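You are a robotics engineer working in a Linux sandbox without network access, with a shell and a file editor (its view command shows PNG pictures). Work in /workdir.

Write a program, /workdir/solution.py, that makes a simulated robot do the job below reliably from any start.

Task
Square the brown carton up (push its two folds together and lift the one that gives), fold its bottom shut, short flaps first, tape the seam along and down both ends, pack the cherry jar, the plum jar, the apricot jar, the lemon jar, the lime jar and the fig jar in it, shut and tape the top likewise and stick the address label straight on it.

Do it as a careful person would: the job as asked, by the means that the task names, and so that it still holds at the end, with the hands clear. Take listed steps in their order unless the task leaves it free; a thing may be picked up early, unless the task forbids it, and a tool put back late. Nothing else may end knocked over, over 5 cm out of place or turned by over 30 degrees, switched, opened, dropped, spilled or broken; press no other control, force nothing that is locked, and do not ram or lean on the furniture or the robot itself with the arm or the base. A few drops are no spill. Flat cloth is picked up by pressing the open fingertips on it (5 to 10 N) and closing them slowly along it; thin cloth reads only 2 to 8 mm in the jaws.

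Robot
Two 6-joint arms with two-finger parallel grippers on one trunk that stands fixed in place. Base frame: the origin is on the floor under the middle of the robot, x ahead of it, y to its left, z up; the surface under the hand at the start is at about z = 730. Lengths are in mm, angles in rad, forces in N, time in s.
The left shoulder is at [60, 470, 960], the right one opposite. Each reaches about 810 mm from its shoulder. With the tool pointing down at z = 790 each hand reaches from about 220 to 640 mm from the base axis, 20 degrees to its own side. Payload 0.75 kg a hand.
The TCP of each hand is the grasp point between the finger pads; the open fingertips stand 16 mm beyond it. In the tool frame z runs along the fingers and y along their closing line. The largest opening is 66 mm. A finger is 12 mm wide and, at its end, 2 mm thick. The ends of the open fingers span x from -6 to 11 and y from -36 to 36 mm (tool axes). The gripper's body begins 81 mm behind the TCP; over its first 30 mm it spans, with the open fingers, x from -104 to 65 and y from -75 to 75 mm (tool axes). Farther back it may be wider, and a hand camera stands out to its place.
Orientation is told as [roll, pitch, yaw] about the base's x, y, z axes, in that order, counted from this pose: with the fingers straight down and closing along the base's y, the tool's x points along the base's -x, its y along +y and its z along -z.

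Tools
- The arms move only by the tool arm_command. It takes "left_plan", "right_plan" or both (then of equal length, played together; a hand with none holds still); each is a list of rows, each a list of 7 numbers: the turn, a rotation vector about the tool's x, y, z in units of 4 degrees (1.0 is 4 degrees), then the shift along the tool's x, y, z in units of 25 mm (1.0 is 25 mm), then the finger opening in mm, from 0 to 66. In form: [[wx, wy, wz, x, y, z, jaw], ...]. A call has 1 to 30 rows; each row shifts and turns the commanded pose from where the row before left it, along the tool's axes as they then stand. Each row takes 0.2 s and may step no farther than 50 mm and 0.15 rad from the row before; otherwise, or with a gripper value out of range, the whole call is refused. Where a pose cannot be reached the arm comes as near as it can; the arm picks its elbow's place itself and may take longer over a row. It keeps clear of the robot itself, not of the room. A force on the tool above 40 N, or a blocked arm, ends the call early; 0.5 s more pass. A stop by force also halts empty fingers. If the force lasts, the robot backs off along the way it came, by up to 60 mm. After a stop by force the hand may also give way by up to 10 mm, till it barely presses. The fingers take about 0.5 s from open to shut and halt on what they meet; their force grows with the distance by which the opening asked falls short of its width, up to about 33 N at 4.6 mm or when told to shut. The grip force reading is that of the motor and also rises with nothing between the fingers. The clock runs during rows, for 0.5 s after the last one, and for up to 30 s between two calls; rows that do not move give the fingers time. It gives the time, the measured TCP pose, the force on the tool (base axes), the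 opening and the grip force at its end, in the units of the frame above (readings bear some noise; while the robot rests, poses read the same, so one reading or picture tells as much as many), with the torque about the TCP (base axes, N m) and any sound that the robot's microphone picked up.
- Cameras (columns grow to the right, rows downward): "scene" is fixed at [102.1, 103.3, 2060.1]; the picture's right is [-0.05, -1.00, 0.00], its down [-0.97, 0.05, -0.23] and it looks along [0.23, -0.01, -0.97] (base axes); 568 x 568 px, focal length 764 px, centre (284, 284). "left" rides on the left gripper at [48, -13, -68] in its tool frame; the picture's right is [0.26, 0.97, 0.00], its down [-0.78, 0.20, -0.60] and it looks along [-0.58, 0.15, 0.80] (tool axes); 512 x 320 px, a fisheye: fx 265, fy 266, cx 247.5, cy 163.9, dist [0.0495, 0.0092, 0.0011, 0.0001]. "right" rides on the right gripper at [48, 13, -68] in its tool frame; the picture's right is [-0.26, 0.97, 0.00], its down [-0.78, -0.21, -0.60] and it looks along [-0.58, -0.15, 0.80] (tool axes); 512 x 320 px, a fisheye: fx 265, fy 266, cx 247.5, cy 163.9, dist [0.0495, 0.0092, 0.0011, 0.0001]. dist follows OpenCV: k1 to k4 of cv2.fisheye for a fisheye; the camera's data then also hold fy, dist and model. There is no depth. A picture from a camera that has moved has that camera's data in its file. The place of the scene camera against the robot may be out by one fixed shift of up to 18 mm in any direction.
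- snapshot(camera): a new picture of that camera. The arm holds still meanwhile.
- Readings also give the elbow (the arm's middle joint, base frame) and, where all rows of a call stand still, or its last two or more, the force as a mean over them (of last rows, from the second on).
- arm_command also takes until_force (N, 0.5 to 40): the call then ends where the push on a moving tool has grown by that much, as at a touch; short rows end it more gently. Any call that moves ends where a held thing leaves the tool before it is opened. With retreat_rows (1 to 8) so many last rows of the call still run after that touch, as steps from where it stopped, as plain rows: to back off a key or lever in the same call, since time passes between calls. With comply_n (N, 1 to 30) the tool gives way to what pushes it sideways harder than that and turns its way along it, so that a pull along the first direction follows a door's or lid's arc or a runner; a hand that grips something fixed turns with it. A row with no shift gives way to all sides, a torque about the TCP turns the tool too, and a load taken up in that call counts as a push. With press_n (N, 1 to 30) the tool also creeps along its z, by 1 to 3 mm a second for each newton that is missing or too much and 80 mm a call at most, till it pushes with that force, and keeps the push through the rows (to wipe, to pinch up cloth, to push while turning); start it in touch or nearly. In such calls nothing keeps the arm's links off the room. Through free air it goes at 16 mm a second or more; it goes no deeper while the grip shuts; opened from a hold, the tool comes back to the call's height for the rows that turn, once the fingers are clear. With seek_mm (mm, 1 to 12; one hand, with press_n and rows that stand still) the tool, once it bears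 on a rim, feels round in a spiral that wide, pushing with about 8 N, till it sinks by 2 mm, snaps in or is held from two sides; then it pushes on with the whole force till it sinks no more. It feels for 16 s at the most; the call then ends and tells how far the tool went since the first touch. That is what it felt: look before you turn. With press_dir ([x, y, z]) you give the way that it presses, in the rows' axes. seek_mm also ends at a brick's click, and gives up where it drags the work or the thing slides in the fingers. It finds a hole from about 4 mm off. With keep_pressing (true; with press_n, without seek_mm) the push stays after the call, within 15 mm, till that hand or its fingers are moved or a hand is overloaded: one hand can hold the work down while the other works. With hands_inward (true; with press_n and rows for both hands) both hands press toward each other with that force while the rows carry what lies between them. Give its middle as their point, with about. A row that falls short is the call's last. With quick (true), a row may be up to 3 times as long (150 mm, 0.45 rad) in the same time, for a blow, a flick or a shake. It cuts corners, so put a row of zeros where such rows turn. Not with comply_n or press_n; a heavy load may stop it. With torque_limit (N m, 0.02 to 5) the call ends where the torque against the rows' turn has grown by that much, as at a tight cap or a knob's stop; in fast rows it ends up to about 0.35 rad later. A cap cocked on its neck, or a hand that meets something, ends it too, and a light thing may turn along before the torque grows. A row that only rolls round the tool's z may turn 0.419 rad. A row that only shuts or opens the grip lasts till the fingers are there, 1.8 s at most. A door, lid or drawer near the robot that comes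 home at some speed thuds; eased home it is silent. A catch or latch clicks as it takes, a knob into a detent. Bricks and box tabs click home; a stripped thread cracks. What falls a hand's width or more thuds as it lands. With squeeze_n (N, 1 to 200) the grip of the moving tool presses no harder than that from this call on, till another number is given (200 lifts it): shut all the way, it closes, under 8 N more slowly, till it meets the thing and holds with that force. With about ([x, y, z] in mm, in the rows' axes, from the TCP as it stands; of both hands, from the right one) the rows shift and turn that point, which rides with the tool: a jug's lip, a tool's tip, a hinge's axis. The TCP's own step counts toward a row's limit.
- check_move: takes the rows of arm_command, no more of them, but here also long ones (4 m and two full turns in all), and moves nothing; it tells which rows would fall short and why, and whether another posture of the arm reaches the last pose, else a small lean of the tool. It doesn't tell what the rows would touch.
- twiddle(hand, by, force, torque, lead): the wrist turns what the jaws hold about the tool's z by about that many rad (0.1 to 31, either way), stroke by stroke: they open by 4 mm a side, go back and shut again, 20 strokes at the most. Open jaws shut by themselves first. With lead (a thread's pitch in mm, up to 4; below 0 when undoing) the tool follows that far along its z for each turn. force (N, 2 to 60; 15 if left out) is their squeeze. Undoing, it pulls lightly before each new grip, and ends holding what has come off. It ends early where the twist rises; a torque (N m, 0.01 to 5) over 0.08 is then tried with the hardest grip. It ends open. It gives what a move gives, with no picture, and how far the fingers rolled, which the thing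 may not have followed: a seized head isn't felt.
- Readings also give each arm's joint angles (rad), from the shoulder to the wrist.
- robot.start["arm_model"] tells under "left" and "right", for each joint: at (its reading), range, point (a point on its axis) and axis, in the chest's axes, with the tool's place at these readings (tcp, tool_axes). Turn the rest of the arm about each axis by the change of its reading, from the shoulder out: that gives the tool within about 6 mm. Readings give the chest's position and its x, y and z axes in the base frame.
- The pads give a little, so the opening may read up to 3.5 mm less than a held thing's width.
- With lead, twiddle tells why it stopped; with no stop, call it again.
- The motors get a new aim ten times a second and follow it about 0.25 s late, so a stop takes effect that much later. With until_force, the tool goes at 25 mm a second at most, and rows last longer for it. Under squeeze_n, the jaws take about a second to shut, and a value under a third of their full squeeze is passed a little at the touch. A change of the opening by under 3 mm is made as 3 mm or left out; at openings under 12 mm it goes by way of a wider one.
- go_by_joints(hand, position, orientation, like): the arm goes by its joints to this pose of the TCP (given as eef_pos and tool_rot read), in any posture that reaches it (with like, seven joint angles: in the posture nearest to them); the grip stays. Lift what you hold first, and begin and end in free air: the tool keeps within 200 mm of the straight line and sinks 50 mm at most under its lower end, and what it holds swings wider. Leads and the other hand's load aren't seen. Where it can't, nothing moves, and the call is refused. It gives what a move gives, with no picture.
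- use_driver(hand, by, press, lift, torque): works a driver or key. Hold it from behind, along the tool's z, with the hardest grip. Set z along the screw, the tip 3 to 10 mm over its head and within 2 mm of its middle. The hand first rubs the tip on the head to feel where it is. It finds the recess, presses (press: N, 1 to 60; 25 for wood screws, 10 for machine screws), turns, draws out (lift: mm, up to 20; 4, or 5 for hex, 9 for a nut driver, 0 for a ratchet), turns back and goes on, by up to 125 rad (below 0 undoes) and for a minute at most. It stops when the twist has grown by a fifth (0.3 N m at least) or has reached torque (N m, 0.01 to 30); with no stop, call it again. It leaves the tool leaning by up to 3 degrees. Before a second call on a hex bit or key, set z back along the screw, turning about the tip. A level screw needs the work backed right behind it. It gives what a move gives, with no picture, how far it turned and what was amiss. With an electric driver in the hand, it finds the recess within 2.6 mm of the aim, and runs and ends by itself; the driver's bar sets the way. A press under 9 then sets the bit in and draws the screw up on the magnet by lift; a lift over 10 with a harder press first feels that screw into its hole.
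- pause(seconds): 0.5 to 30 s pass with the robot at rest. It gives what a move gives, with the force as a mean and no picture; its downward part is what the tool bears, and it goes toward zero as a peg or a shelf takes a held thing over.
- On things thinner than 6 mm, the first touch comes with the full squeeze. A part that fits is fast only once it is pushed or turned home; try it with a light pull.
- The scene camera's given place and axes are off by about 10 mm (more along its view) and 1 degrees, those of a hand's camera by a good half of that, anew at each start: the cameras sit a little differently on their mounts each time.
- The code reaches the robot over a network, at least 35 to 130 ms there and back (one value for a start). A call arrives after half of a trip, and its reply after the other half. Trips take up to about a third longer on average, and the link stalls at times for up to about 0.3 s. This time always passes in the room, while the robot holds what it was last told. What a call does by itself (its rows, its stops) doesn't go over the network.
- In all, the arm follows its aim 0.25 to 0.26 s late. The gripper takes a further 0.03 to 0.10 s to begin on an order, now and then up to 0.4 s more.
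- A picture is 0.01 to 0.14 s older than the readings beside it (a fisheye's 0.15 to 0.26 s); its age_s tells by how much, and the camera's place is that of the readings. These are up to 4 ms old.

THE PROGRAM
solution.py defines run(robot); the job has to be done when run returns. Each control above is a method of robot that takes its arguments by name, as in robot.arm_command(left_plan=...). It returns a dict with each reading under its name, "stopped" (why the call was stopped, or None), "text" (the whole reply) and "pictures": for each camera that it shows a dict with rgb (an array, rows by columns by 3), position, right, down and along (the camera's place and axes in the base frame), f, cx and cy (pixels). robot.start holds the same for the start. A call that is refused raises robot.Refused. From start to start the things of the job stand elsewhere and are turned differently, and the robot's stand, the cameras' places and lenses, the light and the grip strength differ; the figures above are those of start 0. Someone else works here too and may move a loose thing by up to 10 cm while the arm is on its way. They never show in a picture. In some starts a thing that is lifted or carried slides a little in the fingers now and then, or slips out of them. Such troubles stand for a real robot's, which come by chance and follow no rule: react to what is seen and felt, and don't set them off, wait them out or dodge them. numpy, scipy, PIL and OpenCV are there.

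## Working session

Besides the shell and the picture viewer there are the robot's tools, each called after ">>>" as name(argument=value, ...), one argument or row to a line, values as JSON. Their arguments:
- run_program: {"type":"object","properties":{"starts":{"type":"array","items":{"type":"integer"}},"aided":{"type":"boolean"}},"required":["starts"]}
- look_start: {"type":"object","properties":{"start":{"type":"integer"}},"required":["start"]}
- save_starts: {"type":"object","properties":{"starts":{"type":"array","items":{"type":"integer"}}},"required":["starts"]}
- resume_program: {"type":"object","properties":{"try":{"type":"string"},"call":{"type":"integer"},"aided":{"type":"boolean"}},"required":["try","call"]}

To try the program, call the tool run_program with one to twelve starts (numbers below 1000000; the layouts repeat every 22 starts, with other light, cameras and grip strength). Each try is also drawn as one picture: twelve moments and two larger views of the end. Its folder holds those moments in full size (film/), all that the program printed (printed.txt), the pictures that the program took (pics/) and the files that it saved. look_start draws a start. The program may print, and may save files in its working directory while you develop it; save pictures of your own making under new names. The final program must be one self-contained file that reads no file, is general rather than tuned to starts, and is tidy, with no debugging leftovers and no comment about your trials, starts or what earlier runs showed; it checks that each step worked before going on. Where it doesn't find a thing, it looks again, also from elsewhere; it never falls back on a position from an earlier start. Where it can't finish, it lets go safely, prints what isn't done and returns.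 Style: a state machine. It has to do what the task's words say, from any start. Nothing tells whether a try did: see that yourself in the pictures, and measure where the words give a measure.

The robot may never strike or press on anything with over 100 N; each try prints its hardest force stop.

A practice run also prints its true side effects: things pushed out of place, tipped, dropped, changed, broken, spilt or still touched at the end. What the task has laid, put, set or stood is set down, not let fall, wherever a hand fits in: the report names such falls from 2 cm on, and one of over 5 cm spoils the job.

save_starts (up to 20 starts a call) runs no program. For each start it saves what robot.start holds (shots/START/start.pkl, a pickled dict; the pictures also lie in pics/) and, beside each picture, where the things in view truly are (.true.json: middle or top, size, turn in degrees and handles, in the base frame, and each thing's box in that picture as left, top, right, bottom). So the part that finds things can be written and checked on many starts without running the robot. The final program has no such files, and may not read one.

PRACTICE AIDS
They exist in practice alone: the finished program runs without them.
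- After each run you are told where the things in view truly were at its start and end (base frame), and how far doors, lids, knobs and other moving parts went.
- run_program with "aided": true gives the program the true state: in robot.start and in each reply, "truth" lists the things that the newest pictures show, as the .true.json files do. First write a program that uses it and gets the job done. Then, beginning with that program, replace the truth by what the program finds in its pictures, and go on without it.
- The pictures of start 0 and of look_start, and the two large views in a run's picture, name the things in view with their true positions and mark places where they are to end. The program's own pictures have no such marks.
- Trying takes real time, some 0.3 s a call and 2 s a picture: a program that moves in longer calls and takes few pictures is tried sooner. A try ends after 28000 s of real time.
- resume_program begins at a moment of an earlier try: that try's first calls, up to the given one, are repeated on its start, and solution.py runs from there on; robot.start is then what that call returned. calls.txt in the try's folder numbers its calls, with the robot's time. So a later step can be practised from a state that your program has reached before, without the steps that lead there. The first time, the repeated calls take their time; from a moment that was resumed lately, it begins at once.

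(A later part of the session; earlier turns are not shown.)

```bash
cd /workdir; ls; wc -l src/*.py; cat src/f_job.py
```

```text
__pycache__
dev
pics
runs
shots
solution.py
src
start0
v
   487 src/a_core.py
   189 src/b_jars.py
    79 src/c_fit.py
   189 src/c_travel.py
   164 src/d_carton.py
    74 src/d_fallen.py
   104 src/e_gun.py
    85 src/e_label.py
  1092 src/f_job.py
  2463 total


# ---------------------------------------------------------------- the job

SURVEY = {'left': [(0.3, 0.7, 0.8, 0.1, 1.8, -1.3), (0.6, 0.9, 0.6, 1.0, 1.6, 0.7), (0.8, 0.1, 2.1, 1.5, 0.5, 0.0),
                   (1.1, 0.3, 1.7, -0.2, 0.6, -0.9), (1.4, 0.8, 0.8, -0.6, 1.6, 0.2)],
          'right': [(1.5, 0.8, 0.9, -1.1, 1.7, -1.4), (1.3, 0.5, 1.4, -0.6, 1.8, 0.1), (1.0, -0.1, 2.3, -1.0, 0.5, -0.7),
                    (0.6, 0.0, 2.0, 1.1, 0.5, 0.0), (0.4, 0.5, 1.2, 0.2, 1.6, -1.2)]}
FLAT_PLACE = pose([392, 135, TABLE + 2.6], turn(Z, -12))  # the middle of the flat carton where both arms can square it
OPENED_PLACE = pose([384, 156, TABLE], turn(Z, -12))
FOLD_PLACE = (350, 115, 48)  # x, y and yaw at which both arms can fold the flaps of the standing carton
TAPE_PLACE, DRAG = (337, 45, 37), (7, 6, 3)  # dragged by a flap, the carton stays that much behind the hand
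FLIP_PLACE = (385, 90, 12)
PACK_PLACE = (344, 2, 44)
SHUT_PLACE = (365, 42, 38)
OPEN_CARTON = Standing(*PACK_PLACE, 0, -44, -44, -44, -44, rim=UPRIGHT, slack=8)
SWEEP = [vec(x, y, LID_LEVEL) for x, y in ((460, 590), (520, 300), (520, 0), (500, -250), (300, -200), (300, 300))]
TRIES = {'make_room': 16, 'slide': 8, 'square': 8, 'crease': 5, 'draw_near': 8, 'spread': 6, 'pack': 24, 'recover': 12,
         'return_jar': 6, 'pick_up': 8, 'fetch_gun': 6, 'return_gun': 6}


def near_place(p, *places, room=52):
    """Whether a jar at p stands too near to the standing carton at one of the places."""
    offsets = [np.abs((p - (x, y, 0)) @ turn(Z, yaw))[:2] for x, y, yaw in places]
    return any(np.linalg.norm(np.maximum(offset - (LONG / 2, SHORT / 2), 0)) < room for offset in offsets)


def in_the_way(p, flat):
    """Whether a jar at p stands where the carton or the hands will have to be, with the flat carton's middle at flat."""
    for t in (0, 0.3, 0.6, 1):
        a, b, _ = apply(inv(blend(flat, FLAT_PLACE, t)), p)
        if abs(a) < 160 and abs(b) < 209 or t == 1 and abs(a) < 50 and abs(b) < 285:
            return True
    return near_place(p, FOLD_PLACE, TAPE_PLACE, FLIP_PLACE, PACK_PLACE)


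JAR_IN_HAND = vec(2, 0, 4)
# Places in the carton: along, across and the floor's height; then the hand's heading and lean that keep it off the walls.
SLOTS = [(0, 29, 3, 232, -6), (0, -29, 3, 52, -6), (64, 33, 7, 224, -14), (64, -33, 7, 136, -14), (-64, 33, 7, -44, -14), (-64, -33, 7, 44, -14)]


def jar_block(lid):
    return Block(pose(lid - 40 * Z), [0, 0, 20], JAR_RADIUS + 2)


def jar_hold(lid, yaw, lean):
    """The pose in which a hand holds a jar by its top, leaning toward the heading yaw."""
    R = aim(leaning(level(yaw), lean), level(yaw + 90))
    return pose(lid - 9 * Z - R @ JAR_IN_HAND, R)


def ways_down(holds, blocks):
    """The clear ways down to these poses of the hand."""
    paths = [[shifted(backed(T, 40), 55 * Z), shifted(backed(T, 40), 25 * Z), backed(T, 30), T] for T in holds]
    return [path for path in paths if is_clear(path, blocks)]


def jar_paths(lid, lean, blocks):
    """The clear ways down to a jar's place with the hand leaning so."""
    return ways_down([jar_hold(lid, yaw, lean) for yaw in range(0, 360, 15)], blocks)


# Holds in the frame of a lying jar: those in which it can be stood up, and those, across it or by its ends, in which it can only be moved.
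RIGHTING = [jar_hold(0 * Z, 180 * (lean < 0), lean) for lean in (52, -42, 62, -32)]
MOVING = [jar_hold(0 * Z, 180 * (lean < 0), lean) for lean in (90, -90, 105, -105, 75, -75, 120, -120, 135, -135)]
MOVING += [pose(-JAR_HEIGHT / 2 * Z, aim(level(lean), end * Z)) @ pose(-JAR_IN_HAND) for lean in (0, 15, -15, 30, -30, 45, -45) for end in (1, -1)]


def slot_paths(carton, side, slot):
    """The ways down to a place in the carton; the hand may come leaning, for more reach."""
    u, v, floor, yaw, lean = slot
    lid = apply(carton.T, [u, v, 0]) * (1, 1, 0) + (LID_LEVEL + floor + 1) * Z
    T, axis = jar_hold(lid, carton.yaw + yaw, lean), cross(lid - shoulder(side), Z)
    return [[shifted(about(lid, axis, tilt) @ T, 175 * Z), shifted(about(lid, axis, tilt / 3) @ T, 115 * Z), shifted(T, 60 * Z), T]
            for tilt in (0, 12, 24)]


# The stages of squaring: the carton's opening, how far each hand is inside its fold, the hands' leans,
# how far each is up the slanting wall, and how far the left one is off the table.
SQUARING = [(32, 3, 3, (32, 30), 0, 148, 5), (55, 3, 3, (42, 38), 0, 146, 8), (70, 1, 3, (52, 45), 12, 143, 8),
            (84, -2, -2, (62, 45), 42, 141), (100, 0, 0, (68, 45), 55, 140), (120, 0, 0, (70, 45), 60, 140)]


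class Folds:
    """The hands at the two folds of the lying carton.

    On the table each leans such that the edge of its inner fingertip is as high as the middle of its fold.
    """

    def __init__(self, carton, gap):
        self.carton, self.gap, self.raised = carton, gap, dict.fromkeys(SIDE, 0)
        self.edges = {'left': vec(0, -2, 16), 'right': vec(0, gap / 2 + 2, 16)}

    def hands(self, opening, left_in, right_in, leans=(30, 28), left_up=0, right_up=150, lift=0, tilt=0):
        frame = blend(self.carton.T, OPENED_PLACE, np.clip((opening - max(self.carton.opening, 30)) / 45, 0, 1))
        wall = vec(0, -cos(opening), sin(opening))
        left = (105 - left_in) * Y + left_up * wall + (2 + lift) * Z
        right = apply(about(left, X, -tilt), (right_in - 105) * Y + right_up * wall + (self.gap + 4) * sin(28) * Z)
        return {side: frame @ pose(point + self.raised[side] * Z, turn(X, -SIDE[side] * lean) @ DOWN) @ pose(-self.edges[side])
                for side, point, lean in zip(SIDE, (left, right), leans)}

    def squeeze(self, left, right):
        return {'left': -left * self.carton.T[:3, 1], 'right': right * self.carton.T[:3, 1]}

    def span(self, rig):
        return np.linalg.norm(np.subtract(*[apply(rig[side].at, edge) for side, edge in self.edges.items()]))


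class Job:
    """The state machine. Each state is a method that does one step, checks it, and gives the name of the next state."""

    def __init__(self, robot):
        self.rig, self.visits = Traveller(robot), Counter()
        self.scene = self.carton = self.label = self.clutter = None
        self.jars, self.packed = {}, {}  # the lids on the table, and those in the carton in its frame
        self.seams, self.sealed, self.gun_dropped, self.laid = 0, False, False, False
        self.carried = self.missing = self.gun_home = self.gun_grip = self.label_hand = None

    def work(self):
        state = 'survey'
        while state != 'done':
            self.visits[state, self.seams] += 1
            self.tries = self.visits[state, self.seams] - 1
            if self.tries >= TRIES.get(state, 4):
                return self.give_up(state)
            try:
                state = self.step(state)
            except (Trouble, ValueError) as trouble:
                print(f'{state}: {trouble}')
                state = 'recover'
        print('The carton is packed, taped and labelled.')

    def step(self, state):
        return getattr(self, state)()

    def next_state(self):
        """What is to be done next, going by how the carton was last seen."""
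        carton = self.carton
        if self.missing in self.jars:
            return 'pick_up'
        if isinstance(carton, Lying):
            return 'stand' if carton.opening > 64 else 'square' if carton.opening > 8 else 'make_room'
        short, long = carton.flaps[::2], carton.flaps[1::2]
        if self.sealed:
            return 'fetch_gun'
        if self.seams == 2:
            return 'fetch_label'
        if self.seams == 1 and not carton.upright:
            return 'flip'
        if carton.upright and (self.jars or max(short) < 68) and not carton.stands_at(PACK_PLACE, 25, 10):
            return 'draw_near'
        if carton.upright and self.jars:
            return 'spread' if max(carton.flaps) > -26 else 'pack'
        if min(long) > 20 or carton.upright and long[0] > 25:
            return 'fetch_gun' if min(long) > 42 else 'press_long'
        if min(short) < 68:
            return 'crease' if min(short) < 11 and not carton.upright else 'fold_short'
        if carton.upright:
            return 'fold_over' if long[0] > -22 and carton.stands_at(SHUT_PLACE, 20, 7) else 'raise_long'
        return 'fold_long' if long[1] < 20 else 'fold_last'

    def recover(self):
        """Draw both hands back from what they touch, put back what they carry, and look."""
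        rig = self.rig
        rig.call('pause', seconds=1.0)
        for side, arm in rig.arms.items():
            if len(rig.loads[side]) and arm.gap < 12:
                if self.carried:
                    self.jars[self.missing] = vec(*arm.at[:2, 3], LID_LEVEL)
                self.gun_dropped |= self.gun_grip is not None
                rig.loads[side], self.carried, self.gun_grip = (), None, None
            if apart(arm.sent, arm.told)[0] > 50:
                arm.restart()
            holding = len(rig.loads[side]) or self.label_hand and self.label_hand[0] == side
            arm.goal, arm.trim, arm.bearing = arm.q, np.zeros(6), np.zeros(3)
            with suppress(Stopped):
                rig.play({side: [arm.goal]}, None if holding else min(arm.gap + 14, 66), NO_PUSH, hold=1)
        for side, arm in rig.arms.items():
            if side == 'left' and self.gun_grip is not None:
                rig.back_off(side, 20 * Z + 15 * unit((apply(arm.at, self.gun_grip[:3, 3]) - self.carton.T[:3, 3]) * (1, 1, 0)))
            elif np.abs(arm.q - PARK).max() > 0.2:
                rig.back_off(side, 50 * Z if arm.at[2, 2] < -0.93 else -75 * arm.at[:3, 2])
        if self.carried or self.label_hand or self.gun_grip is not None:
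            return 'return_jar' if self.carried else 'lay_label' if self.label_hand else 'return_gun'
        if self.sealed and not self.gun_dropped:
            return 'check_tape'
        if self.label is None or self.laid:
            return 'smooth_label' if self.laid else 'survey'
        self.look(self.carton, *self.carton.hinges)
        return self.next_state()

    def give_up(self, state):
        rig = self.rig
        for side, arm in rig.arms.items():
            try:
                if len(rig.loads[side]):
                    rig.call('arm_command', until_force=12, **{side + '_plan': [[0, 0, 0, *(-0.5 * arm.told[2, :3]).tolist(), 0]] * 30})
                    arm.restart()
                    rig.grip(side, 66, hold=2)
                    rig.loads[side] = ()
                    rig.back_off(side, 30 * Z)
                rig.park(side)
            except Trouble as trouble:
                print(f'The {side} hand stays where it is: {trouble}')
        missing = ['tape the bottom'] * (self.seams < 1) + [f'pack the {name} jar' for name in JARS if name not in self.packed]
        print(f"Stopped at '{state}'. Not done: " + ', '.join(missing + ['tape the top'] * (self.seams < 2) + ['stick the label on']))

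    # ------------------------------------------------------------ looking

    def survey(self):
        """Calibrate the arms and the cameras on the jars' lids, and find the things."""
        rig = self.rig
        for side in SIDE:
            rig.go_by_joints(side, PARK)
        pictures = [rig.picture('scene')]
        for left, right in zip(SURVEY['left'], SURVEY['right']):
            rig.travel(66, left=vec(*left) + 0.07 * self.tries, right=vec(*right) + 0.07 * self.tries)
            pictures += [rig.picture(side) for side in SIDE]
        rig.park()
        self.jars = calibrate(rig, pictures)
        for arm in rig.arms.values():
            arm.goal = arm.q
        self.look(spot_carton(pictures, Lying(*FLAT_PLACE[:2, 3], 0, 2)))
        for name in JARS:
            if name not in self.jars:
                self.jars[name] = self.find_jar(name)
        self.find_label()
        self.clutter = Clutter(self.scene, [self.carton.block(), *feeder_blocks(self.label), *map(jar_block, self.jars.values())])
        return self.next_state()

    def glance(self):
        self.rig.park()
        self.scene = self.rig.picture('scene')
        return self.scene

    def expect(self, carton):
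        self.carton = carton
        self.rig.blocks['carton'] = carton.block()

    def lids(self):
        return {**self.jars, **{name: apply(self.carton.T, p) for name, p in self.packed.items()}}

    def look(self, expected, *hinges):
        """Find the carton with all three cameras: as expected but for some hinges, or else anywhere, or as it was before."""
        before = self.carton or expected
        self.expect(expected)
        pictures = [*self.rig.peek(middle_of(expected)), self.glance()]
        clutter = [lid + JAR_SHAPE for name, lid in self.lids().items() if name in self.jars or min(expected.flaps) < 0]
        fits = [fit_carton(pictures, expected, hinges, clutter)]
        if fits[0][1] < 0.8:
            fits += [fit_carton(pictures, spot_carton(pictures, guess), guess.hinges, clutter) for guess in (expected, before)]
        carton, agreement = max(fits, key=lambda fit: fit[1])
        self.note(f'agreement {[round(float(fit[1]), 2) for fit in fits]}')
        if agreement < 0.62:
            raise Trouble('the carton does not look as it should')
        self.expect(carton)
        return pictures

    def search(self, spot, thing, targets):
        """Spot a thing in the hands' pictures of one of the targets; None among them stands for the scene camera's picture."""
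        for target in targets:
            for picture in [self.glance()] if target is None else self.rig.peek(target):
                found = spot(picture)
                if found is not None:
                    self.rig.park()
                    return found
        raise Trouble(f'the {thing} is not to be seen')

    def find_label(self):
        self.label = self.search(spot_label, 'label', [None, *([] if self.label is None else [self.label[:3, 3]]), *SWEEP[::-1]])
        self.rig.blocks['feeder'] = feeder_blocks(self.label)[0]

    # ------------------------------------------------------------ handling jars

    def spot_jar(self, picture, name):
        """Where a picture shows a jar: at its old place or, if it has been moved, where no other one is known to be."""
        old, others = self.jars.get(name), [p for other, p in self.lids().items() if other != name]
        lid = old is not None and trace_lid(picture, old)
        if lid and lid_misfit(lid[1], name) < 1.5:
            return lid[0]
        strays = [(lid_misfit(colour, name), 0 if old is None else np.linalg.norm(p - old), p) for p, colour in find_lids(picture)
                  if all(np.linalg.norm(p - known) > 25 for known in others) and all(part.distance(p) > 10 for part in self.carton.parts[:1])]
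< truncated lines 304-830 >
...  """Bring the roller through free air to where it is to land."""
        self.roll(stages, 16)
        self.feel_gun()
        self.roll(stages[-1:], 16)
        self.rig.settle('left')

    def press_roller(self, stage, forces, sound):
        """At a stage on an end wall, press ever harder till the sound is heard. Gives the force at which it came, or None."""
        for force in forces:
            heard = self.roll([(*stage[:3], math.copysign(force, stage[3]), 0)], hold=2)
            if apart(self.rig['left'].at, self.rig['left'].aimed)[0] > 19:
                raise Trouble('the roller has come off the end wall')
            if heard[sound]:
                return force
        return None

    def tape_wall(self, stages):
        """Roll along an end wall, where the gun yields in the grip by an unknown measure. Gives at how many stages the tape took, and the force."""
        found = [self.press_roller(stages[0], (6, 9, 12, 15), 'rip')]
        force = (found[0] or 12) + 3
        for stage in stages[1:]:
            found.append(self.press_roller(stage, range(force, min(force + (4 if all(found[:2]) and len(found) > 1 else 7), 22), 3), 'rip'))
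            force = found[-1] or force
        return sum(map(bool, found)), force

    def tape(self):
        """Roll the tape up the near end, along the seam and down the far end, and cut it there."""
        rig, way = self.rig, ROLLER_WAY
        rig['left'].bearing = self.gun_grip[:3, 3]
        self.poise(way['to near end'])
        near, _ = self.tape_wall(way['near end'])
        self.poise(way['to top'])
        first = self.roll(way['first half'])
        rig.move(right=self.bar(50, 24, 18), mm=10, push=NO_PUSH)
        rig.move(right=[self.bar(50, -50, 18), self.bar(0, -50, 18)], mm=20)
        rig.move(right=self.bar(0, -50, 0), mm=6, push=-22 * Z, hold=1)
        second = self.roll(way['second half'])
        self.poise(way['to far end'])
        far, force = self.tape_wall(way['far end'])
        cut = any(self.press_roller(stage, (force, force + 3), 'snap') for stage in way['cut'])
        self.roll(way['away'], 16)
        rig['left'].bearing = np.zeros(3)
        rig.move(right=self.bar(0, -50, 70), mm=15, push=NO_PUSH)
        rig.park('right')
        self.sealed = cut and min(near, first['rip'], second['rip'], far) >= 2 and not (first + second)['snap']
        self.note(f'heard {near} {dict(first)} {dict(second)} {far}')
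        return 'return_gun'

    def return_gun(self):
        rig, (posture, path) = self.rig, self.gun_home
        rig.park('right')
        rig.travel(left=posture)
        rig.move(left=path[1], mm=15)
        rig.settle('left', within=2.5)
        with suppress(Stopped):
            rig.move(left=[path[2], shifted(path[3], 2 * Z)], mm=10, hold=1)
        self.note('down')
        if rig['left'].gap < 15:
            raise Trouble('the tape gun has slipped out of the hand')
        rig.grip('left', 56, hold=1)
        rig.loads['left'], self.gun_grip, self.gun_dropped = (), None, False
        rig.move(left=path[-2::-1], mm=25)
        return 'check_tape'

    def check_tape(self):
        self.look(self.carton.folded({1: 90, 3: 90}) if self.sealed else self.carton, 5, 7)
        if self.sealed and min(self.carton.flaps[1::2]) > 78:
            self.seams += 1
        else:
            print('The tape has not taken all along the seam.')
        self.sealed = False
        return self.next_state()

    # ------------------------------------------------------------ turning the carton over and packing it

    def stroke(self, side, quarter, along, swing):
        """A hand's poses as it comes to a long wall, gives the carton a quarter turn toward itself and leaves it.

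        The fingertips have a hold on the card only while they are nearly square to it.
        """
        s, start = SIDE[side], self.carton.values[:3]
        grip = vec(45, 0, -46) if quarter else vec(along, 0, 22)

        def hand(t, lift, half=78):
            a = 90 * (quarter + t)
            x, y, yaw = start + min(a / 90, 1) * (FLIP_PLACE - start)
            height = TABLE + 106 * sin(a) + (131 * cos(a) if a < 90 else -59 * cos(a))
            tube = pose([x, y, height + lift], turn(Z, yaw)) @ pose(-30 * sin(a) * X, turn(Y, -a))
            return tube @ pose(grip, turn(Y, 90 * (quarter + 1))) @ tip(half * s * Y, aim(leaning(-s * Y, 90 + swing * (1 - t) - 7 * t), s * X))

        return [hand(0, 50, 115), hand(0, 0, 98), hand(0, 0), hand(0, 20), *[hand(t, 25) for t in np.linspace(0.125, 1, 8)],
                hand(1, 0 if quarter else 2), hand(1, 2, 98), hand(1, 50, 115)]

    def strokes(self, quarter):
        """Both hands' strokes, at the first place along the walls where they have room, or else where they have the most."""
        rig = self.rig
        options = [{side: rig.prefer(side, [self.stroke(side, quarter, along, swing) for swing in (0, 5, -5, 10, 15)], 0.07) for side in SIDE}
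                   for along in (6, 25, 45, -15)[self.tries:]]
        return max(options, key=lambda paths: min(0.05, *[max(rig.best(side, path) for path in paths[side]) for side in SIDE]))

    def flip(self):
        """Press the long walls between both hands and turn the carton over, a quarter turn at a time."""
        rig = self.rig
        for quarter in (0, 1):
            left, right = rig.begin(48, **self.strokes(quarter))
            squeeze = {side: 14 * path[2][:3, 2] for side, path in zip(SIDE, (left, right))}
            rig.move(left=left[1], right=right[1], mm=20)
            rig.move(left=left[2], right=right[2], mm=6)
            rig.move(left=[left[2]] * 3, right=[right[2]] * 3, push=squeeze, hold=1)
            self.note('squeezed')
            rig.move(left=left[3:8], right=right[3:8], mm=10, deg=5)
            self.note('turning')
            rig.move(left=left[8:12], right=right[8:12], mm=10, deg=5)
            self.note('turned')
            with suppress(Stopped):
                rig.move(left=left[12], right=right[12], mm=6, push={side: force / 3 for side, force in squeeze.items()}, hold=1)
            self.note('down')
            rig.move(left=left[13], right=right[13], mm=6, push=NO_PUSH)
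            rig.move(left=left[14], right=right[14], mm=20)
            self.note('off')
        self.look(Standing(*FLIP_PLACE, 0, 0, 0, 0, 0, rim=UPRIGHT))
        return self.next_state()

    def drag(self, place):
        """Drag the open carton to a place by one of its flaps. Gives the next state, or None if no hand can."""
        for i, side in ((1, 'left'), (3, 'right'), (0, 'left'), (2, 'right'), (2, 'left'), (0, 'right')):
            if self.rig.can(side, self.flap_paths(i, place, ()), 0.08):
                return self.bend_flap(i, place, (), side)
        return None

    def draw_near(self):
        """Bring the carton to where both hands reach into it."""
        if self.clear_away(lambda p: near_place(p, *np.linspace(self.carton.values[:3], PACK_PLACE, 3))):
            return 'draw_near'
        places = (self.carton.values[:3] * (1 - share) + share * vec(*PACK_PLACE) for share in (1, 0.5))
        return next(filter(None, (self.drag(self.carton.moved(place)) for place in places)), 'recover')

    def spread(self):
        """Bend two opposite top flaps outward, to make way for the hands."""
        rig, carton, paths = self.rig, self.carton, {}
        flaps = LONG_FLAPS if max(carton.flaps[1::2]) > -26 else SHORT_FLAPS
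        for side, i in zip(SIDE, flaps):
            outward = carton.flap(i, 0)[:3, 1]
            R = aim(leaning(-outward, 20), cross(Z, outward))
            angles = *np.linspace(carton.flaps[i] + 25, -90, 9), -65, -45, -28
            path = [tip(apply(carton.flap(i, a), np.interp(a, (-50, 25), (50, 64)) * Z), R) for a in angles]
            paths[side] = [[shifted(path[0], 50 * Z), *path, shifted(path[-1], 50 * Z)]]
        left, right = rig.begin(60, **paths)
        for part, mm, hold in ((slice(1, 2), 20, 0), (slice(2, 6), 9, 0), (slice(6, 10), 9, 3), (slice(10, 13), 9, 0), (slice(13, 14), 25, 0)):
            rig.move(left=left[part], right=right[part], mm=mm, hold=hold)
            self.note('spread')
        self.look(carton.folded(dict.fromkeys(flaps, -44)), *[4 + i for i in flaps])
        return self.next_state()

    def way_to_pack(self, name, lid, carton, slots, least=0.15):
        """A hand and one of the places in the carton for a jar that stands there, or None."""
        for lean in sorted({slot[-1] for slot in slots}, key=abs):
            paths = jar_paths(lid, lean, self.obstacles(name, carton))
            for side in (side for side in ('right', 'left') if self.rig.can(side, paths, least)):
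                for slot in slots:
                    if slot[-1] == lean and self.rig.can(side, slot_paths(carton, side, slot), min(least, 0.08)):
                        return side, slot
        return None

    def pack(self):
        """Pack the next jar that can be had, if need be by way of a handier spot."""
        self.follow_jars()
        carton = self.carton
        free = [slot for slot in SLOTS if all(np.linalg.norm(p[:2] - slot[:2]) > 45 for p in self.packed.values())]
        for least, name in product((0.15, 0.05), sorted(self.jars, key=JARS.index)):
            way = self.way_to_pack(name, self.jars[name], carton, free, least)
            if way:
                side, slot = way
                if self.take_jar(name, side, slot[-1]):
                    self.set_jar(side, *self.rig.begin(**{side: slot_paths(carton, side, slot)}), jaw=55)
                    self.packed[name] = vec(*slot[:2], LID_LEVEL + slot[2] - carton.rim)
                    del self.jars[name]
            if way or self.move_jar(name, lambda spot: self.way_to_pack(name, spot, carton, free, least)):
                self.look(carton)
                return self.next_state()
        return 'uncover'

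    def drag_away(self, name, takeable):
        """Drag the open carton to where the named jar can be taken from among the blocks."""
        shifts = sorted(product((0, -20, 40), (0, 45, -40, 85, 125, 165), (0, -25, 25)), key=lambda shift: np.linalg.norm(np.multiply(shift, (1, 1, 3))))
        for place in np.add(PACK_PLACE, shifts[1:]) if self.seams == 1 else ():
            if not any(near_place(p, *np.linspace(self.carton.values[:3], place, 3)[1:], room=35) for p in self.jars.values()):
                state = takeable(self.obstacles(name, self.carton.moved(place, slack=10))) and self.drag(self.carton.moved(place))
                if state:
                    return state
        raise Trouble(f'the {name} jar is out of reach')

    def uncover(self):
        name, lid = next(iter(self.jars.items()))
        return self.drag_away(name, lambda blocks: self.holds(lid, blocks))

    # ------------------------------------------------------------ the label

    @property
    def label_place(self):
        """Where the label belongs: lengthwise on the right-hand long flap."""
        return self.carton.T @ pose([0, -34, 1])

    def label_ways(self):
        """The ways to take the label and lay it on: how well the arm follows, the hand, and its hold."""
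        blocks, ways = [self.carton.parts[0], feeder_blocks(self.label)[0], LEAFLET], []
        for side in SIDE:
            for hold in label_holds(side):
                peel, lay = peel_path(self.label, hold), lay_path(side, self.label_place, hold)
                if is_clear(peel, blocks, HAND_BALLS[2:]) and is_clear(lay, blocks[:1], HAND_BALLS[4:]):
                    ways.append((min(self.rig.best(side, peel), self.rig.best(side, lay)), side, hold))
        return ways

    def fetch_label(self):
        rig = self.rig
        self.find_label()
        closer = [label for label in (trace_label(picture, self.label) for picture in rig.peek(self.label[:3, 3], 260)) if label is not None]
        self.label = blend(closer[0], closer[-1], 0.5) if closer else self.label
        self.note(f'label {len(closer)}', self.label)
        _, side, hold = max(self.label_ways(), key=lambda way: way[0])
        rig.park(other(side))
        path, = rig.begin(24, **{side: [peel_path(self.label, hold)]})
        rig.move(**{side: path[1]}, mm=20)
        rig.settle(side)
        rig.move(**{side: path[2]}, mm=8, hold=1)
        self.pinch(side, 0)
        self.label_hand = side, hold
        rig.move(**{side: path[3]}, mm=6)
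        self.note('peeling')
        rig.move(**{side: path[4:]}, mm=8)
        self.note('peeled')
        return 'lay_label'

    def press_label(self, side, count):
        """Press on so many spots of the label, and stay on the last. The fingertips would drag the label if they slid. Gives the way off."""
        rig = self.rig
        path, = rig.begin(40, **{side: rig.prefer(side, touch_paths(side, self.label_place))})
        for touch in path[1:count + 1]:
            lift = max((touch - rig[side].aimed)[2, 3] + 12, 0)
            rig.move(**{side: [shifted(rig[side].aimed, lift * Z), shifted(touch, 12 * Z)]}, mm=15, push=NO_PUSH)
            rig.move(**{side: [touch] * 2}, mm=6, push=-8 * Z, hold=1)
            self.note('pressed')
        return {side: [shifted(path[count], 20 * Z), path[-1]]}

    def on_feeder(self, picture):
        label = spot_label(picture)
        return label is not None and apart(label, self.label)[0] < 110

    def lay_label(self):
        """One hand lays the label down. The other presses it on, and holds it there while the first one lets go of its sticky end."""
        rig, (side, hold) = self.rig, self.label_hand
        rig.park(other(side))
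        path, = rig.begin(**{side: [lay_path(side, self.label_place, hold)]})
        self.label_hand = None
        if self.on_feeder(rig.picture('scene')):
            raise Trouble('the label is still on its feeder')
        self.laid = True
        rig.move(**{side: path[1:-1]}, mm=8, hold=1)
        self.note('laid')
        way_off = self.press_label(other(side), 4)
        rig.grip(side, 14, hold=1)
        rig.move(**{side: path[-1]}, mm=8)
        self.note('out')
        rig.move(**{side: shifted(backed(path[-1], 30), 50 * Z)}, mm=30)
        rig.move(**way_off, mm=30, push=NO_PUSH)
        return 'smooth_label'

    def smooth_label(self):
        self.rig.park('right')
        self.rig.move(**self.press_label('left', 6), mm=30, push=NO_PUSH)
        return 'check_label'

    def check_label(self):
        place = self.label_place
        traced = [trace_label(picture, place) for picture in (*self.rig.peek(place[:3, 3], 300), self.glance())]
        self.note(f'label {[None if label is None else np.round(apart(label, place), 1).tolist() for label in traced]}')
        if any(label is not None and apart(label, place)[1] < 8 for label in traced):
            return 'done'
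        self.laid = not self.on_feeder(self.scene)
        raise Trouble('the label does not lie straight on the carton')


def run(robot):
    Job(robot).work()
```

```bash
cd /workdir; sed -n 300,570p src/f_job.py
```

```text
        for least in (0.2, 0.07):
            holds = [(side, lean) for lean, paths in ways for side in ('right', 'left') if self.rig.can(side, paths, least)]
            if holds:
                return holds
        return []

    def stays_in_reach(self, lid):
        """Whether a jar can still be taken from a place when the carton stands open."""
        return bool(self.holds(lid, [*OPEN_CARTON.parts, *feeder_blocks(self.label)]))

    def follow_jars(self):
        """Take a closer look at each jar that the scene camera no longer sees in its old place."""
        for name, old in self.jars.items():
            place = self.spot_jar(self.scene, name)
            if place is not None and np.linalg.norm(place - old) > 8:
                self.jars[name] = self.find_jar(name)

    def go_over_jar(self, name, side, lean):
        """Bring a hand over a jar and make sure that it is still there. Gives the hand's way down, or None."""
        rig, old = self.rig, self.jars[name]
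        rig.park(other(side))
        path, = rig.begin(66, **{side: jar_paths(old, lean, self.obstacles(name))})
        rig.move(**{side: path[1]}, mm=20)
        seen = self.spot_jar(rig.picture(side), name)
        self.jars[name] = self.find_jar(name) if seen is None else seen
        shift = self.jars[name] - old
        if np.linalg.norm(shift) > 12:
            return None
        if seen is None:
            rig.begin(66, **{side: [path]})
            rig.move(**{side: path[1]}, mm=20)
        return [shifted(T, shift) for T in path]

    def take_jar(self, name, side, lean):
        """Lift a jar; False if it turns out to stand elsewhere."""
        path = self.go_over_jar(name, side, lean)
        if path:
            self.lift_jar(name, side, path)
        return bool(path)

    def lift_jar(self, name, side, path):
        rig = self.rig
        rig.move(**{side: path[2:]}, mm=16, hold=1)
        self.note('at jar')
        rig.grip(side, 0, hold=2)
        rig.loads[side], self.carried, self.missing = [[0, 0, 17, 30]], (side, path), name
        rig.move(**{side: path[-2::-1]}, mm=20)
        self.note('lifted')
        if rig[side].gap < 38:
            raise Trouble(f'the {name} jar is not in the hand')

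    def set_jar(self, side, path, jaw):
        rig = self.rig
        rig.move(**{side: path[1:-1]}, mm=20)
        rig.settle(side, within=2.5)
        rig.move(**{side: path[-1]}, mm=12, hold=1)
        self.note('jar down')
        held = rig[side].gap > 38
        rig.grip(side, jaw, hold=1)
        rig.loads[side], self.carried = (), None
        rig.move(**{side: path[-2::-1]}, mm=22)
        if not held:
            raise Trouble('the jar has slipped out of the hand')
        self.missing = None

    def return_jar(self):
        side, path = self.carried
        self.rig.park(other(side))
        self.set_jar(side, *self.rig.begin(**{side: [path]}), jaw=62)
        self.look(self.carton)
        return self.next_state()

    def spots_for(self, name):
        """The free spots on the table, from those near a jar on."""
        spots = [spot for spot in bare_spots(self.scene) if all(np.linalg.norm(spot - p) > (25 if other == name else 70) for other, p in self.jars.items())]
        return sorted(spots, key=lambda spot: np.linalg.norm(spot - self.jars[name]))

    def move_jar(self, name, *wishes):
        """Stand a jar on the nearest free spot that meets the first wish that can be met; False if there is none."""
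        rig, blocks = self.rig, self.obstacles(name)
        holds = self.holds(self.jars[name], blocks)
        spots = self.spots_for(name)
        for spot in (spot for wish in wishes for spot in spots if holds and wish(spot)):
            for side, lean in holds:
                paths = jar_paths(spot, lean, blocks)
                if rig.can(side, paths, 0.2):
                    if self.take_jar(name, side, lean):
                        self.set_jar(side, *rig.begin(**{side: paths}), jaw=62)
                        self.jars[name] = spot
                    return True
        return False

    def find_loose(self, name):
        """Find a jar by its colour round its last known place, and look at it from close above."""
        def places(centre, reach):
            grid = np.array([(centre[0] + x, centre[1] + y, TABLE + JAR_RADIUS) for x, y in product(range(-reach, reach + 1, 5), repeat=2)])
            return grid[(self.clutter.distance(grid) > 5) & (grid[:, 0] < 695)]

        rig, near = self.rig, self.jars[name]
        pictures = [*rig.peek(near, (360, 270, 430)[self.tries % 3]), self.glance()]
        hiding = [*self.carton.plates(Z), *[lid + JAR_SHAPE for other, lid in self.jars.items() if other != name]]
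        jar = spot_loose(pictures, name, places(near, 180), hiding)
        if jar is None:
            return standing_pose(*self.find_jar(name)[:2], 0)
        middle = apply(jar, -JAR_HEIGHT / 2 * Z)
        closer = spot_loose(pictures + rig.peek(jar[:3, 3], 190, (-5, 8, 20, 32)), name, places(middle, 20), hiding)
        return jar if closer is None else closer

    def ways_to_pick_up(self, jar, holds, blocks):
        """The hands and holds with which a lying jar can be taken, each with its way down."""
        ways = ((side, hold, path) for hold in holds for path in ways_down([jar @ hold], blocks) for side in ('right', 'left'))
        return (way for way in ways if self.rig.best(way[0], way[2]) > 0.07)

    def set_right(self, name, jar, upright):
        """Stand a lying jar on a free spot, or lay it there such that it can be stood up; False if no hand can."""
        rig, blocks = self.rig, self.obstacles(name)
        for (side, hold, path), spot in product(self.ways_to_pick_up(jar, RIGHTING if upright else MOVING, blocks), self.spots_for(name)[:120:3]):
            places = [(standing_pose if upright else fallen_pose)(*spot[:2], yaw) for yaw in range(0, 360, 20)]
            onward = ways_down([place @ hold for place in places if upright or any(self.ways_to_pick_up(place, RIGHTING[:1], blocks))], blocks)
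            if rig.can(side, onward, 0.12):
                rig.park(other(side))
                rig.begin(66, **{side: [path]})
                rig.move(**{side: path[1:3]}, mm=20)
                rig.settle(side, within=2.5)
                self.lift_jar(name, side, path)
                self.set_jar(side, *rig.begin(**{side: onward}), jaw=66)
                self.jars[name], self.missing = spot, None if upright else name
                return True
        return False

    def pick_up(self):
        """Find a jar that has slipped or is not where it was, and stand it up if it lies on its side."""
        name = self.missing
        jar = self.find_loose(name)
        self.note(f'loose {np.round(apply(jar, -23 * Z))} {jar[2, 2]:.0f} {heading(jar[:3, 2]):.0f} {getattr(self.rig, "recent", {}).get(name + " jar")}')
        self.jars[name] = vec(*jar[:2, 3], LID_LEVEL)
        if jar[2, 2] > 0.5:
            self.missing = None
        elif not self.set_right(name, jar, upright=True) and not self.set_right(name, jar, upright=False):
            return self.drag_away(name, lambda blocks: any(self.ways_to_pick_up(jar, RIGHTING + MOVING, blocks)))
        self.look(self.carton)
        return self.next_state()

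    def clear_away(self, hinders):
        """Move one jar that hinders, or that would be out of reach for packing; False if none can or need be moved."""
        self.follow_jars()
        for name, p in sorted(self.jars.items(), key=lambda jar: jar[1][1]):
            if hinders(p) or not self.stays_in_reach(p):
                wishes = [lambda spot: not hinders(spot) and self.way_to_pack(name, spot, OPEN_CARTON, SLOTS[2:]),
                          lambda spot: not hinders(spot) and self.stays_in_reach(spot),
                          lambda spot: hinders(p) and not hinders(spot)]
                if self.move_jar(name, *wishes):
                    self.glance()
                    return True
        return False

    def make_room(self):
        flat = self.carton.middle
        if self.clear_away(lambda p: in_the_way(p, flat)):
            return 'make_room'
        distance, angle = apart(flat, FLAT_PLACE)
        return 'square' if distance < 22 and angle < 7 else 'slide'

    # ------------------------------------------------------------ setting the carton up

    def slide_paths(self, side, spot, goal):
        """A hand's ways as it presses on the flat carton, so far left of its middle, and takes it to the goal."""
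        s, paths = SIDE[side], []
        for swing, lean in product((0, -30, 30), (5, 18, 30)):
            press = tip([0, spot, 8 - s], turn(Z, swing) @ aim(leaning(-s * Y, lean), -X))
            path = [blend(self.carton.middle, goal, t) @ press for t in (0, 0.5, 1)]
            paths.append([shifted(path[0], 60 * Z), *path, shifted(path[-1], 50 * Z)])
        return self.rig.prefer(side, paths)

    def slide(self):
        """Bring the flat carton to where it is squared. Where not both hands reach, the left one first drags it by its leading side."""
        rig, flat, goal = self.rig, self.carton.middle, FLAT_PLACE
        choices = {side: self.slide_paths(side, 135 * s, goal) for side, s in SIDE.items()}
        if not all(rig.can(side, paths, 0.15) for side, paths in choices.items()):
            goal = blend(flat, FLAT_PLACE, 0.65)
            choices = {'left': self.slide_paths('left', math.copysign(60, (inv(flat) @ goal)[1, 3]), goal)}
        paths = dict(zip(choices, rig.begin(50, **choices)))
        rig.move(**{side: shifted(path[1], 6 * Z) for side, path in paths.items()}, mm=18)
        rig.move(**{side: [path[1]] * 2 for side, path in paths.items()}, push=-7 * Z)
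        self.note('pressed')
        rig.move(**{side: path[2:4] for side, path in paths.items()}, mm=12, deg=3, hold=1)
        self.note('slid')
        rig.move(**{side: path[4] for side, path in paths.items()}, mm=20, push=NO_PUSH)
        self.look(Lying(*apply(goal, 75 * Y)[:2], heading(goal[:3, 0]), 2))
        return self.next_state()

    def square(self):
        """Push the folds together, lift the one that gives, and bend the walls well past square so that they stay."""
        rig, folds = self.rig, Folds(self.carton, (12, 10, 14)[self.tries % 3])
        stages = [stage for stage in SQUARING if stage[0] > self.carton.opening + 4]
        outside = folds.hands(0, -14, -12) if self.carton.opening < 8 else folds.hands(self.carton.opening, -18, -18, stages[0][3], 0, 146, 8)
        rig.begin({'left': 0, 'right': folds.gap},
                  **{side: [[shifted(T, 60 * Z), T, *[folds.hands(*stage)[side] for stage in stages]]] for side, T in outside.items()})
        rig.move(**{side: shifted(T, 6 * Z) for side, T in outside.items()}, mm=15, hold=1)
        if self.carton.opening < 8:
            self.buckle(folds)
        for stage in stages:
            rig.move(**folds.hands(*stage), mm=9, deg=4, push=folds.squeeze(11, 11) if stage[0] < 60 else NO_PUSH)
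            self.note(f'{stage[0]} {folds.span(rig):.0f}')
        left, right, across = rig['left'].aimed, rig['right'].aimed, OPENED_PLACE[:3, 1]
        rig.move(left=[shifted(left, 22 * across + 10 * Z), shifted(left, 90 * across + 110 * Z)], mm=25)
        rig.move(right=shifted(right, 30 * across - 35 * Z), mm=8, hold=10)
        self.note('135')
        rig.move(right=[shifted(right, b * across + z * Z) for b, z in ((20, -5), (-10, 30), (-50, 70), (-100, 110))], mm=10)
        self.look(Lying(*OPENED_PLACE[:2, 3], heading(OPENED_PLACE[:3, 0]), 88), *Lying.hinges)
        return self.next_state()

    def buckle(self, folds):
        """The flat carton gives only to a push between its two layers, so the hands first feel for the table."""
        rig = self.rig
        left_depth, right_depth = rig.touch_down(*SIDE)
        folds.raised.update(left=7.5 - left_depth, right=6 - right_depth)
        self.note('down')
        rig.move(left=[folds.hands(0, -14, -12, lift=3)['left'], folds.hands(0, -7, -12)['left']], mm=8, hold=1)
        rig.settle('left', within=0.8)
        self.note('near')
        rig.move(left=folds.hands(0, 20, -12)['left'], mm=5, hold=1)
        self.note('touch')
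        rig.move(**{side: [T] * 3 for side, T in folds.hands(0, 16, -12).items()}, push=folds.squeeze(14, 10))
        flat = folds.span(rig)
        self.note(f'squeezed {flat:.0f}')
        rig.move(**folds.hands(0, 16, -12, tilt=11), mm=12, hold=1)
        self.note(f'lifted {folds.span(rig):.0f}')
        for force, lift in ((19, 2.5), (22, 4.5), (25, 6.5)):
            if flat - folds.span(rig) < 10:
                rig.move(left=[folds.hands(0, 24, -12, lift=lift)['left']] * 3, push=folds.squeeze(force, 0), hold=1)
                self.note(f'pushed {force} {folds.span(rig):.0f}')
        if flat - folds.span(rig) < 10:
            rig.move(**{side: [T] * 2 for side, T in folds.hands(0, 8, -12, lift=2).items()}, mm=6, push=NO_PUSH)
            raise Trouble('the carton does not give')

    def stand(self):
        """Take the upper bottom flap and stand the carton on its top end."""
        rig, lying = self.rig, self.carton
        start, yaw = lying.middle[:3, 3], lying.values[2]

        def hand(t):
            a = 90 * t
            middle = start + (FOLD_PLACE - start) * t * t
            middle[2] = TABLE + 76 * cos(a) + 131 * sin(a) + 22 * min(1, 3 * t)
            tube = pose(middle, turn(Z, yaw + (FOLD_PLACE[2] - 90 - yaw) * t * t) @ turn(Y, a))
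            pitch = turn(Y, 19 - 17 * t)
            return tube @ pose([-113, lying.slope[1] / 2, 74.5], aim(pitch @ level(-8), pitch @ Z))

        path = [hand(t) for t in np.linspace(0, 1, 13)]
        path[0], path[1] = shifted(path[0], 13 * Z), shifted(path[1], 5 * Z)
        rig.begin(45, left=[[backed(path[0], 45), *path]])
        rig.move(left=path[0], mm=15, hold=1)
        self.pinch('left')
        rig.move(left=path[1:], mm=18, deg=4)
        self.note('turned')
        rig.move(left=shifted(path[-1], -24 * Z), mm=8, hold=1)
        self.note('set')
        rig.grip('left', 45, hold=1)
        rig.move(left=shifted(path[-1], 30 * Z) @ pose(0 * Z, turn(X, -18)), mm=20)
        self.look(Standing(*FOLD_PLACE, 0, 0, 0, 0, 0, rim=BOTTOM_UP))
        return self.next_state()

    def pinch(self, side, least=0.6):
        self.rig.grip(side, 0, hold=2)
        self.note(f'pinched {self.rig[side].gap}')
        if self.rig[side].gap < least:
            raise Trouble(f'the {side} fingers have shut on nothing')

    # ------------------------------------------------------------ folding an end shut
```

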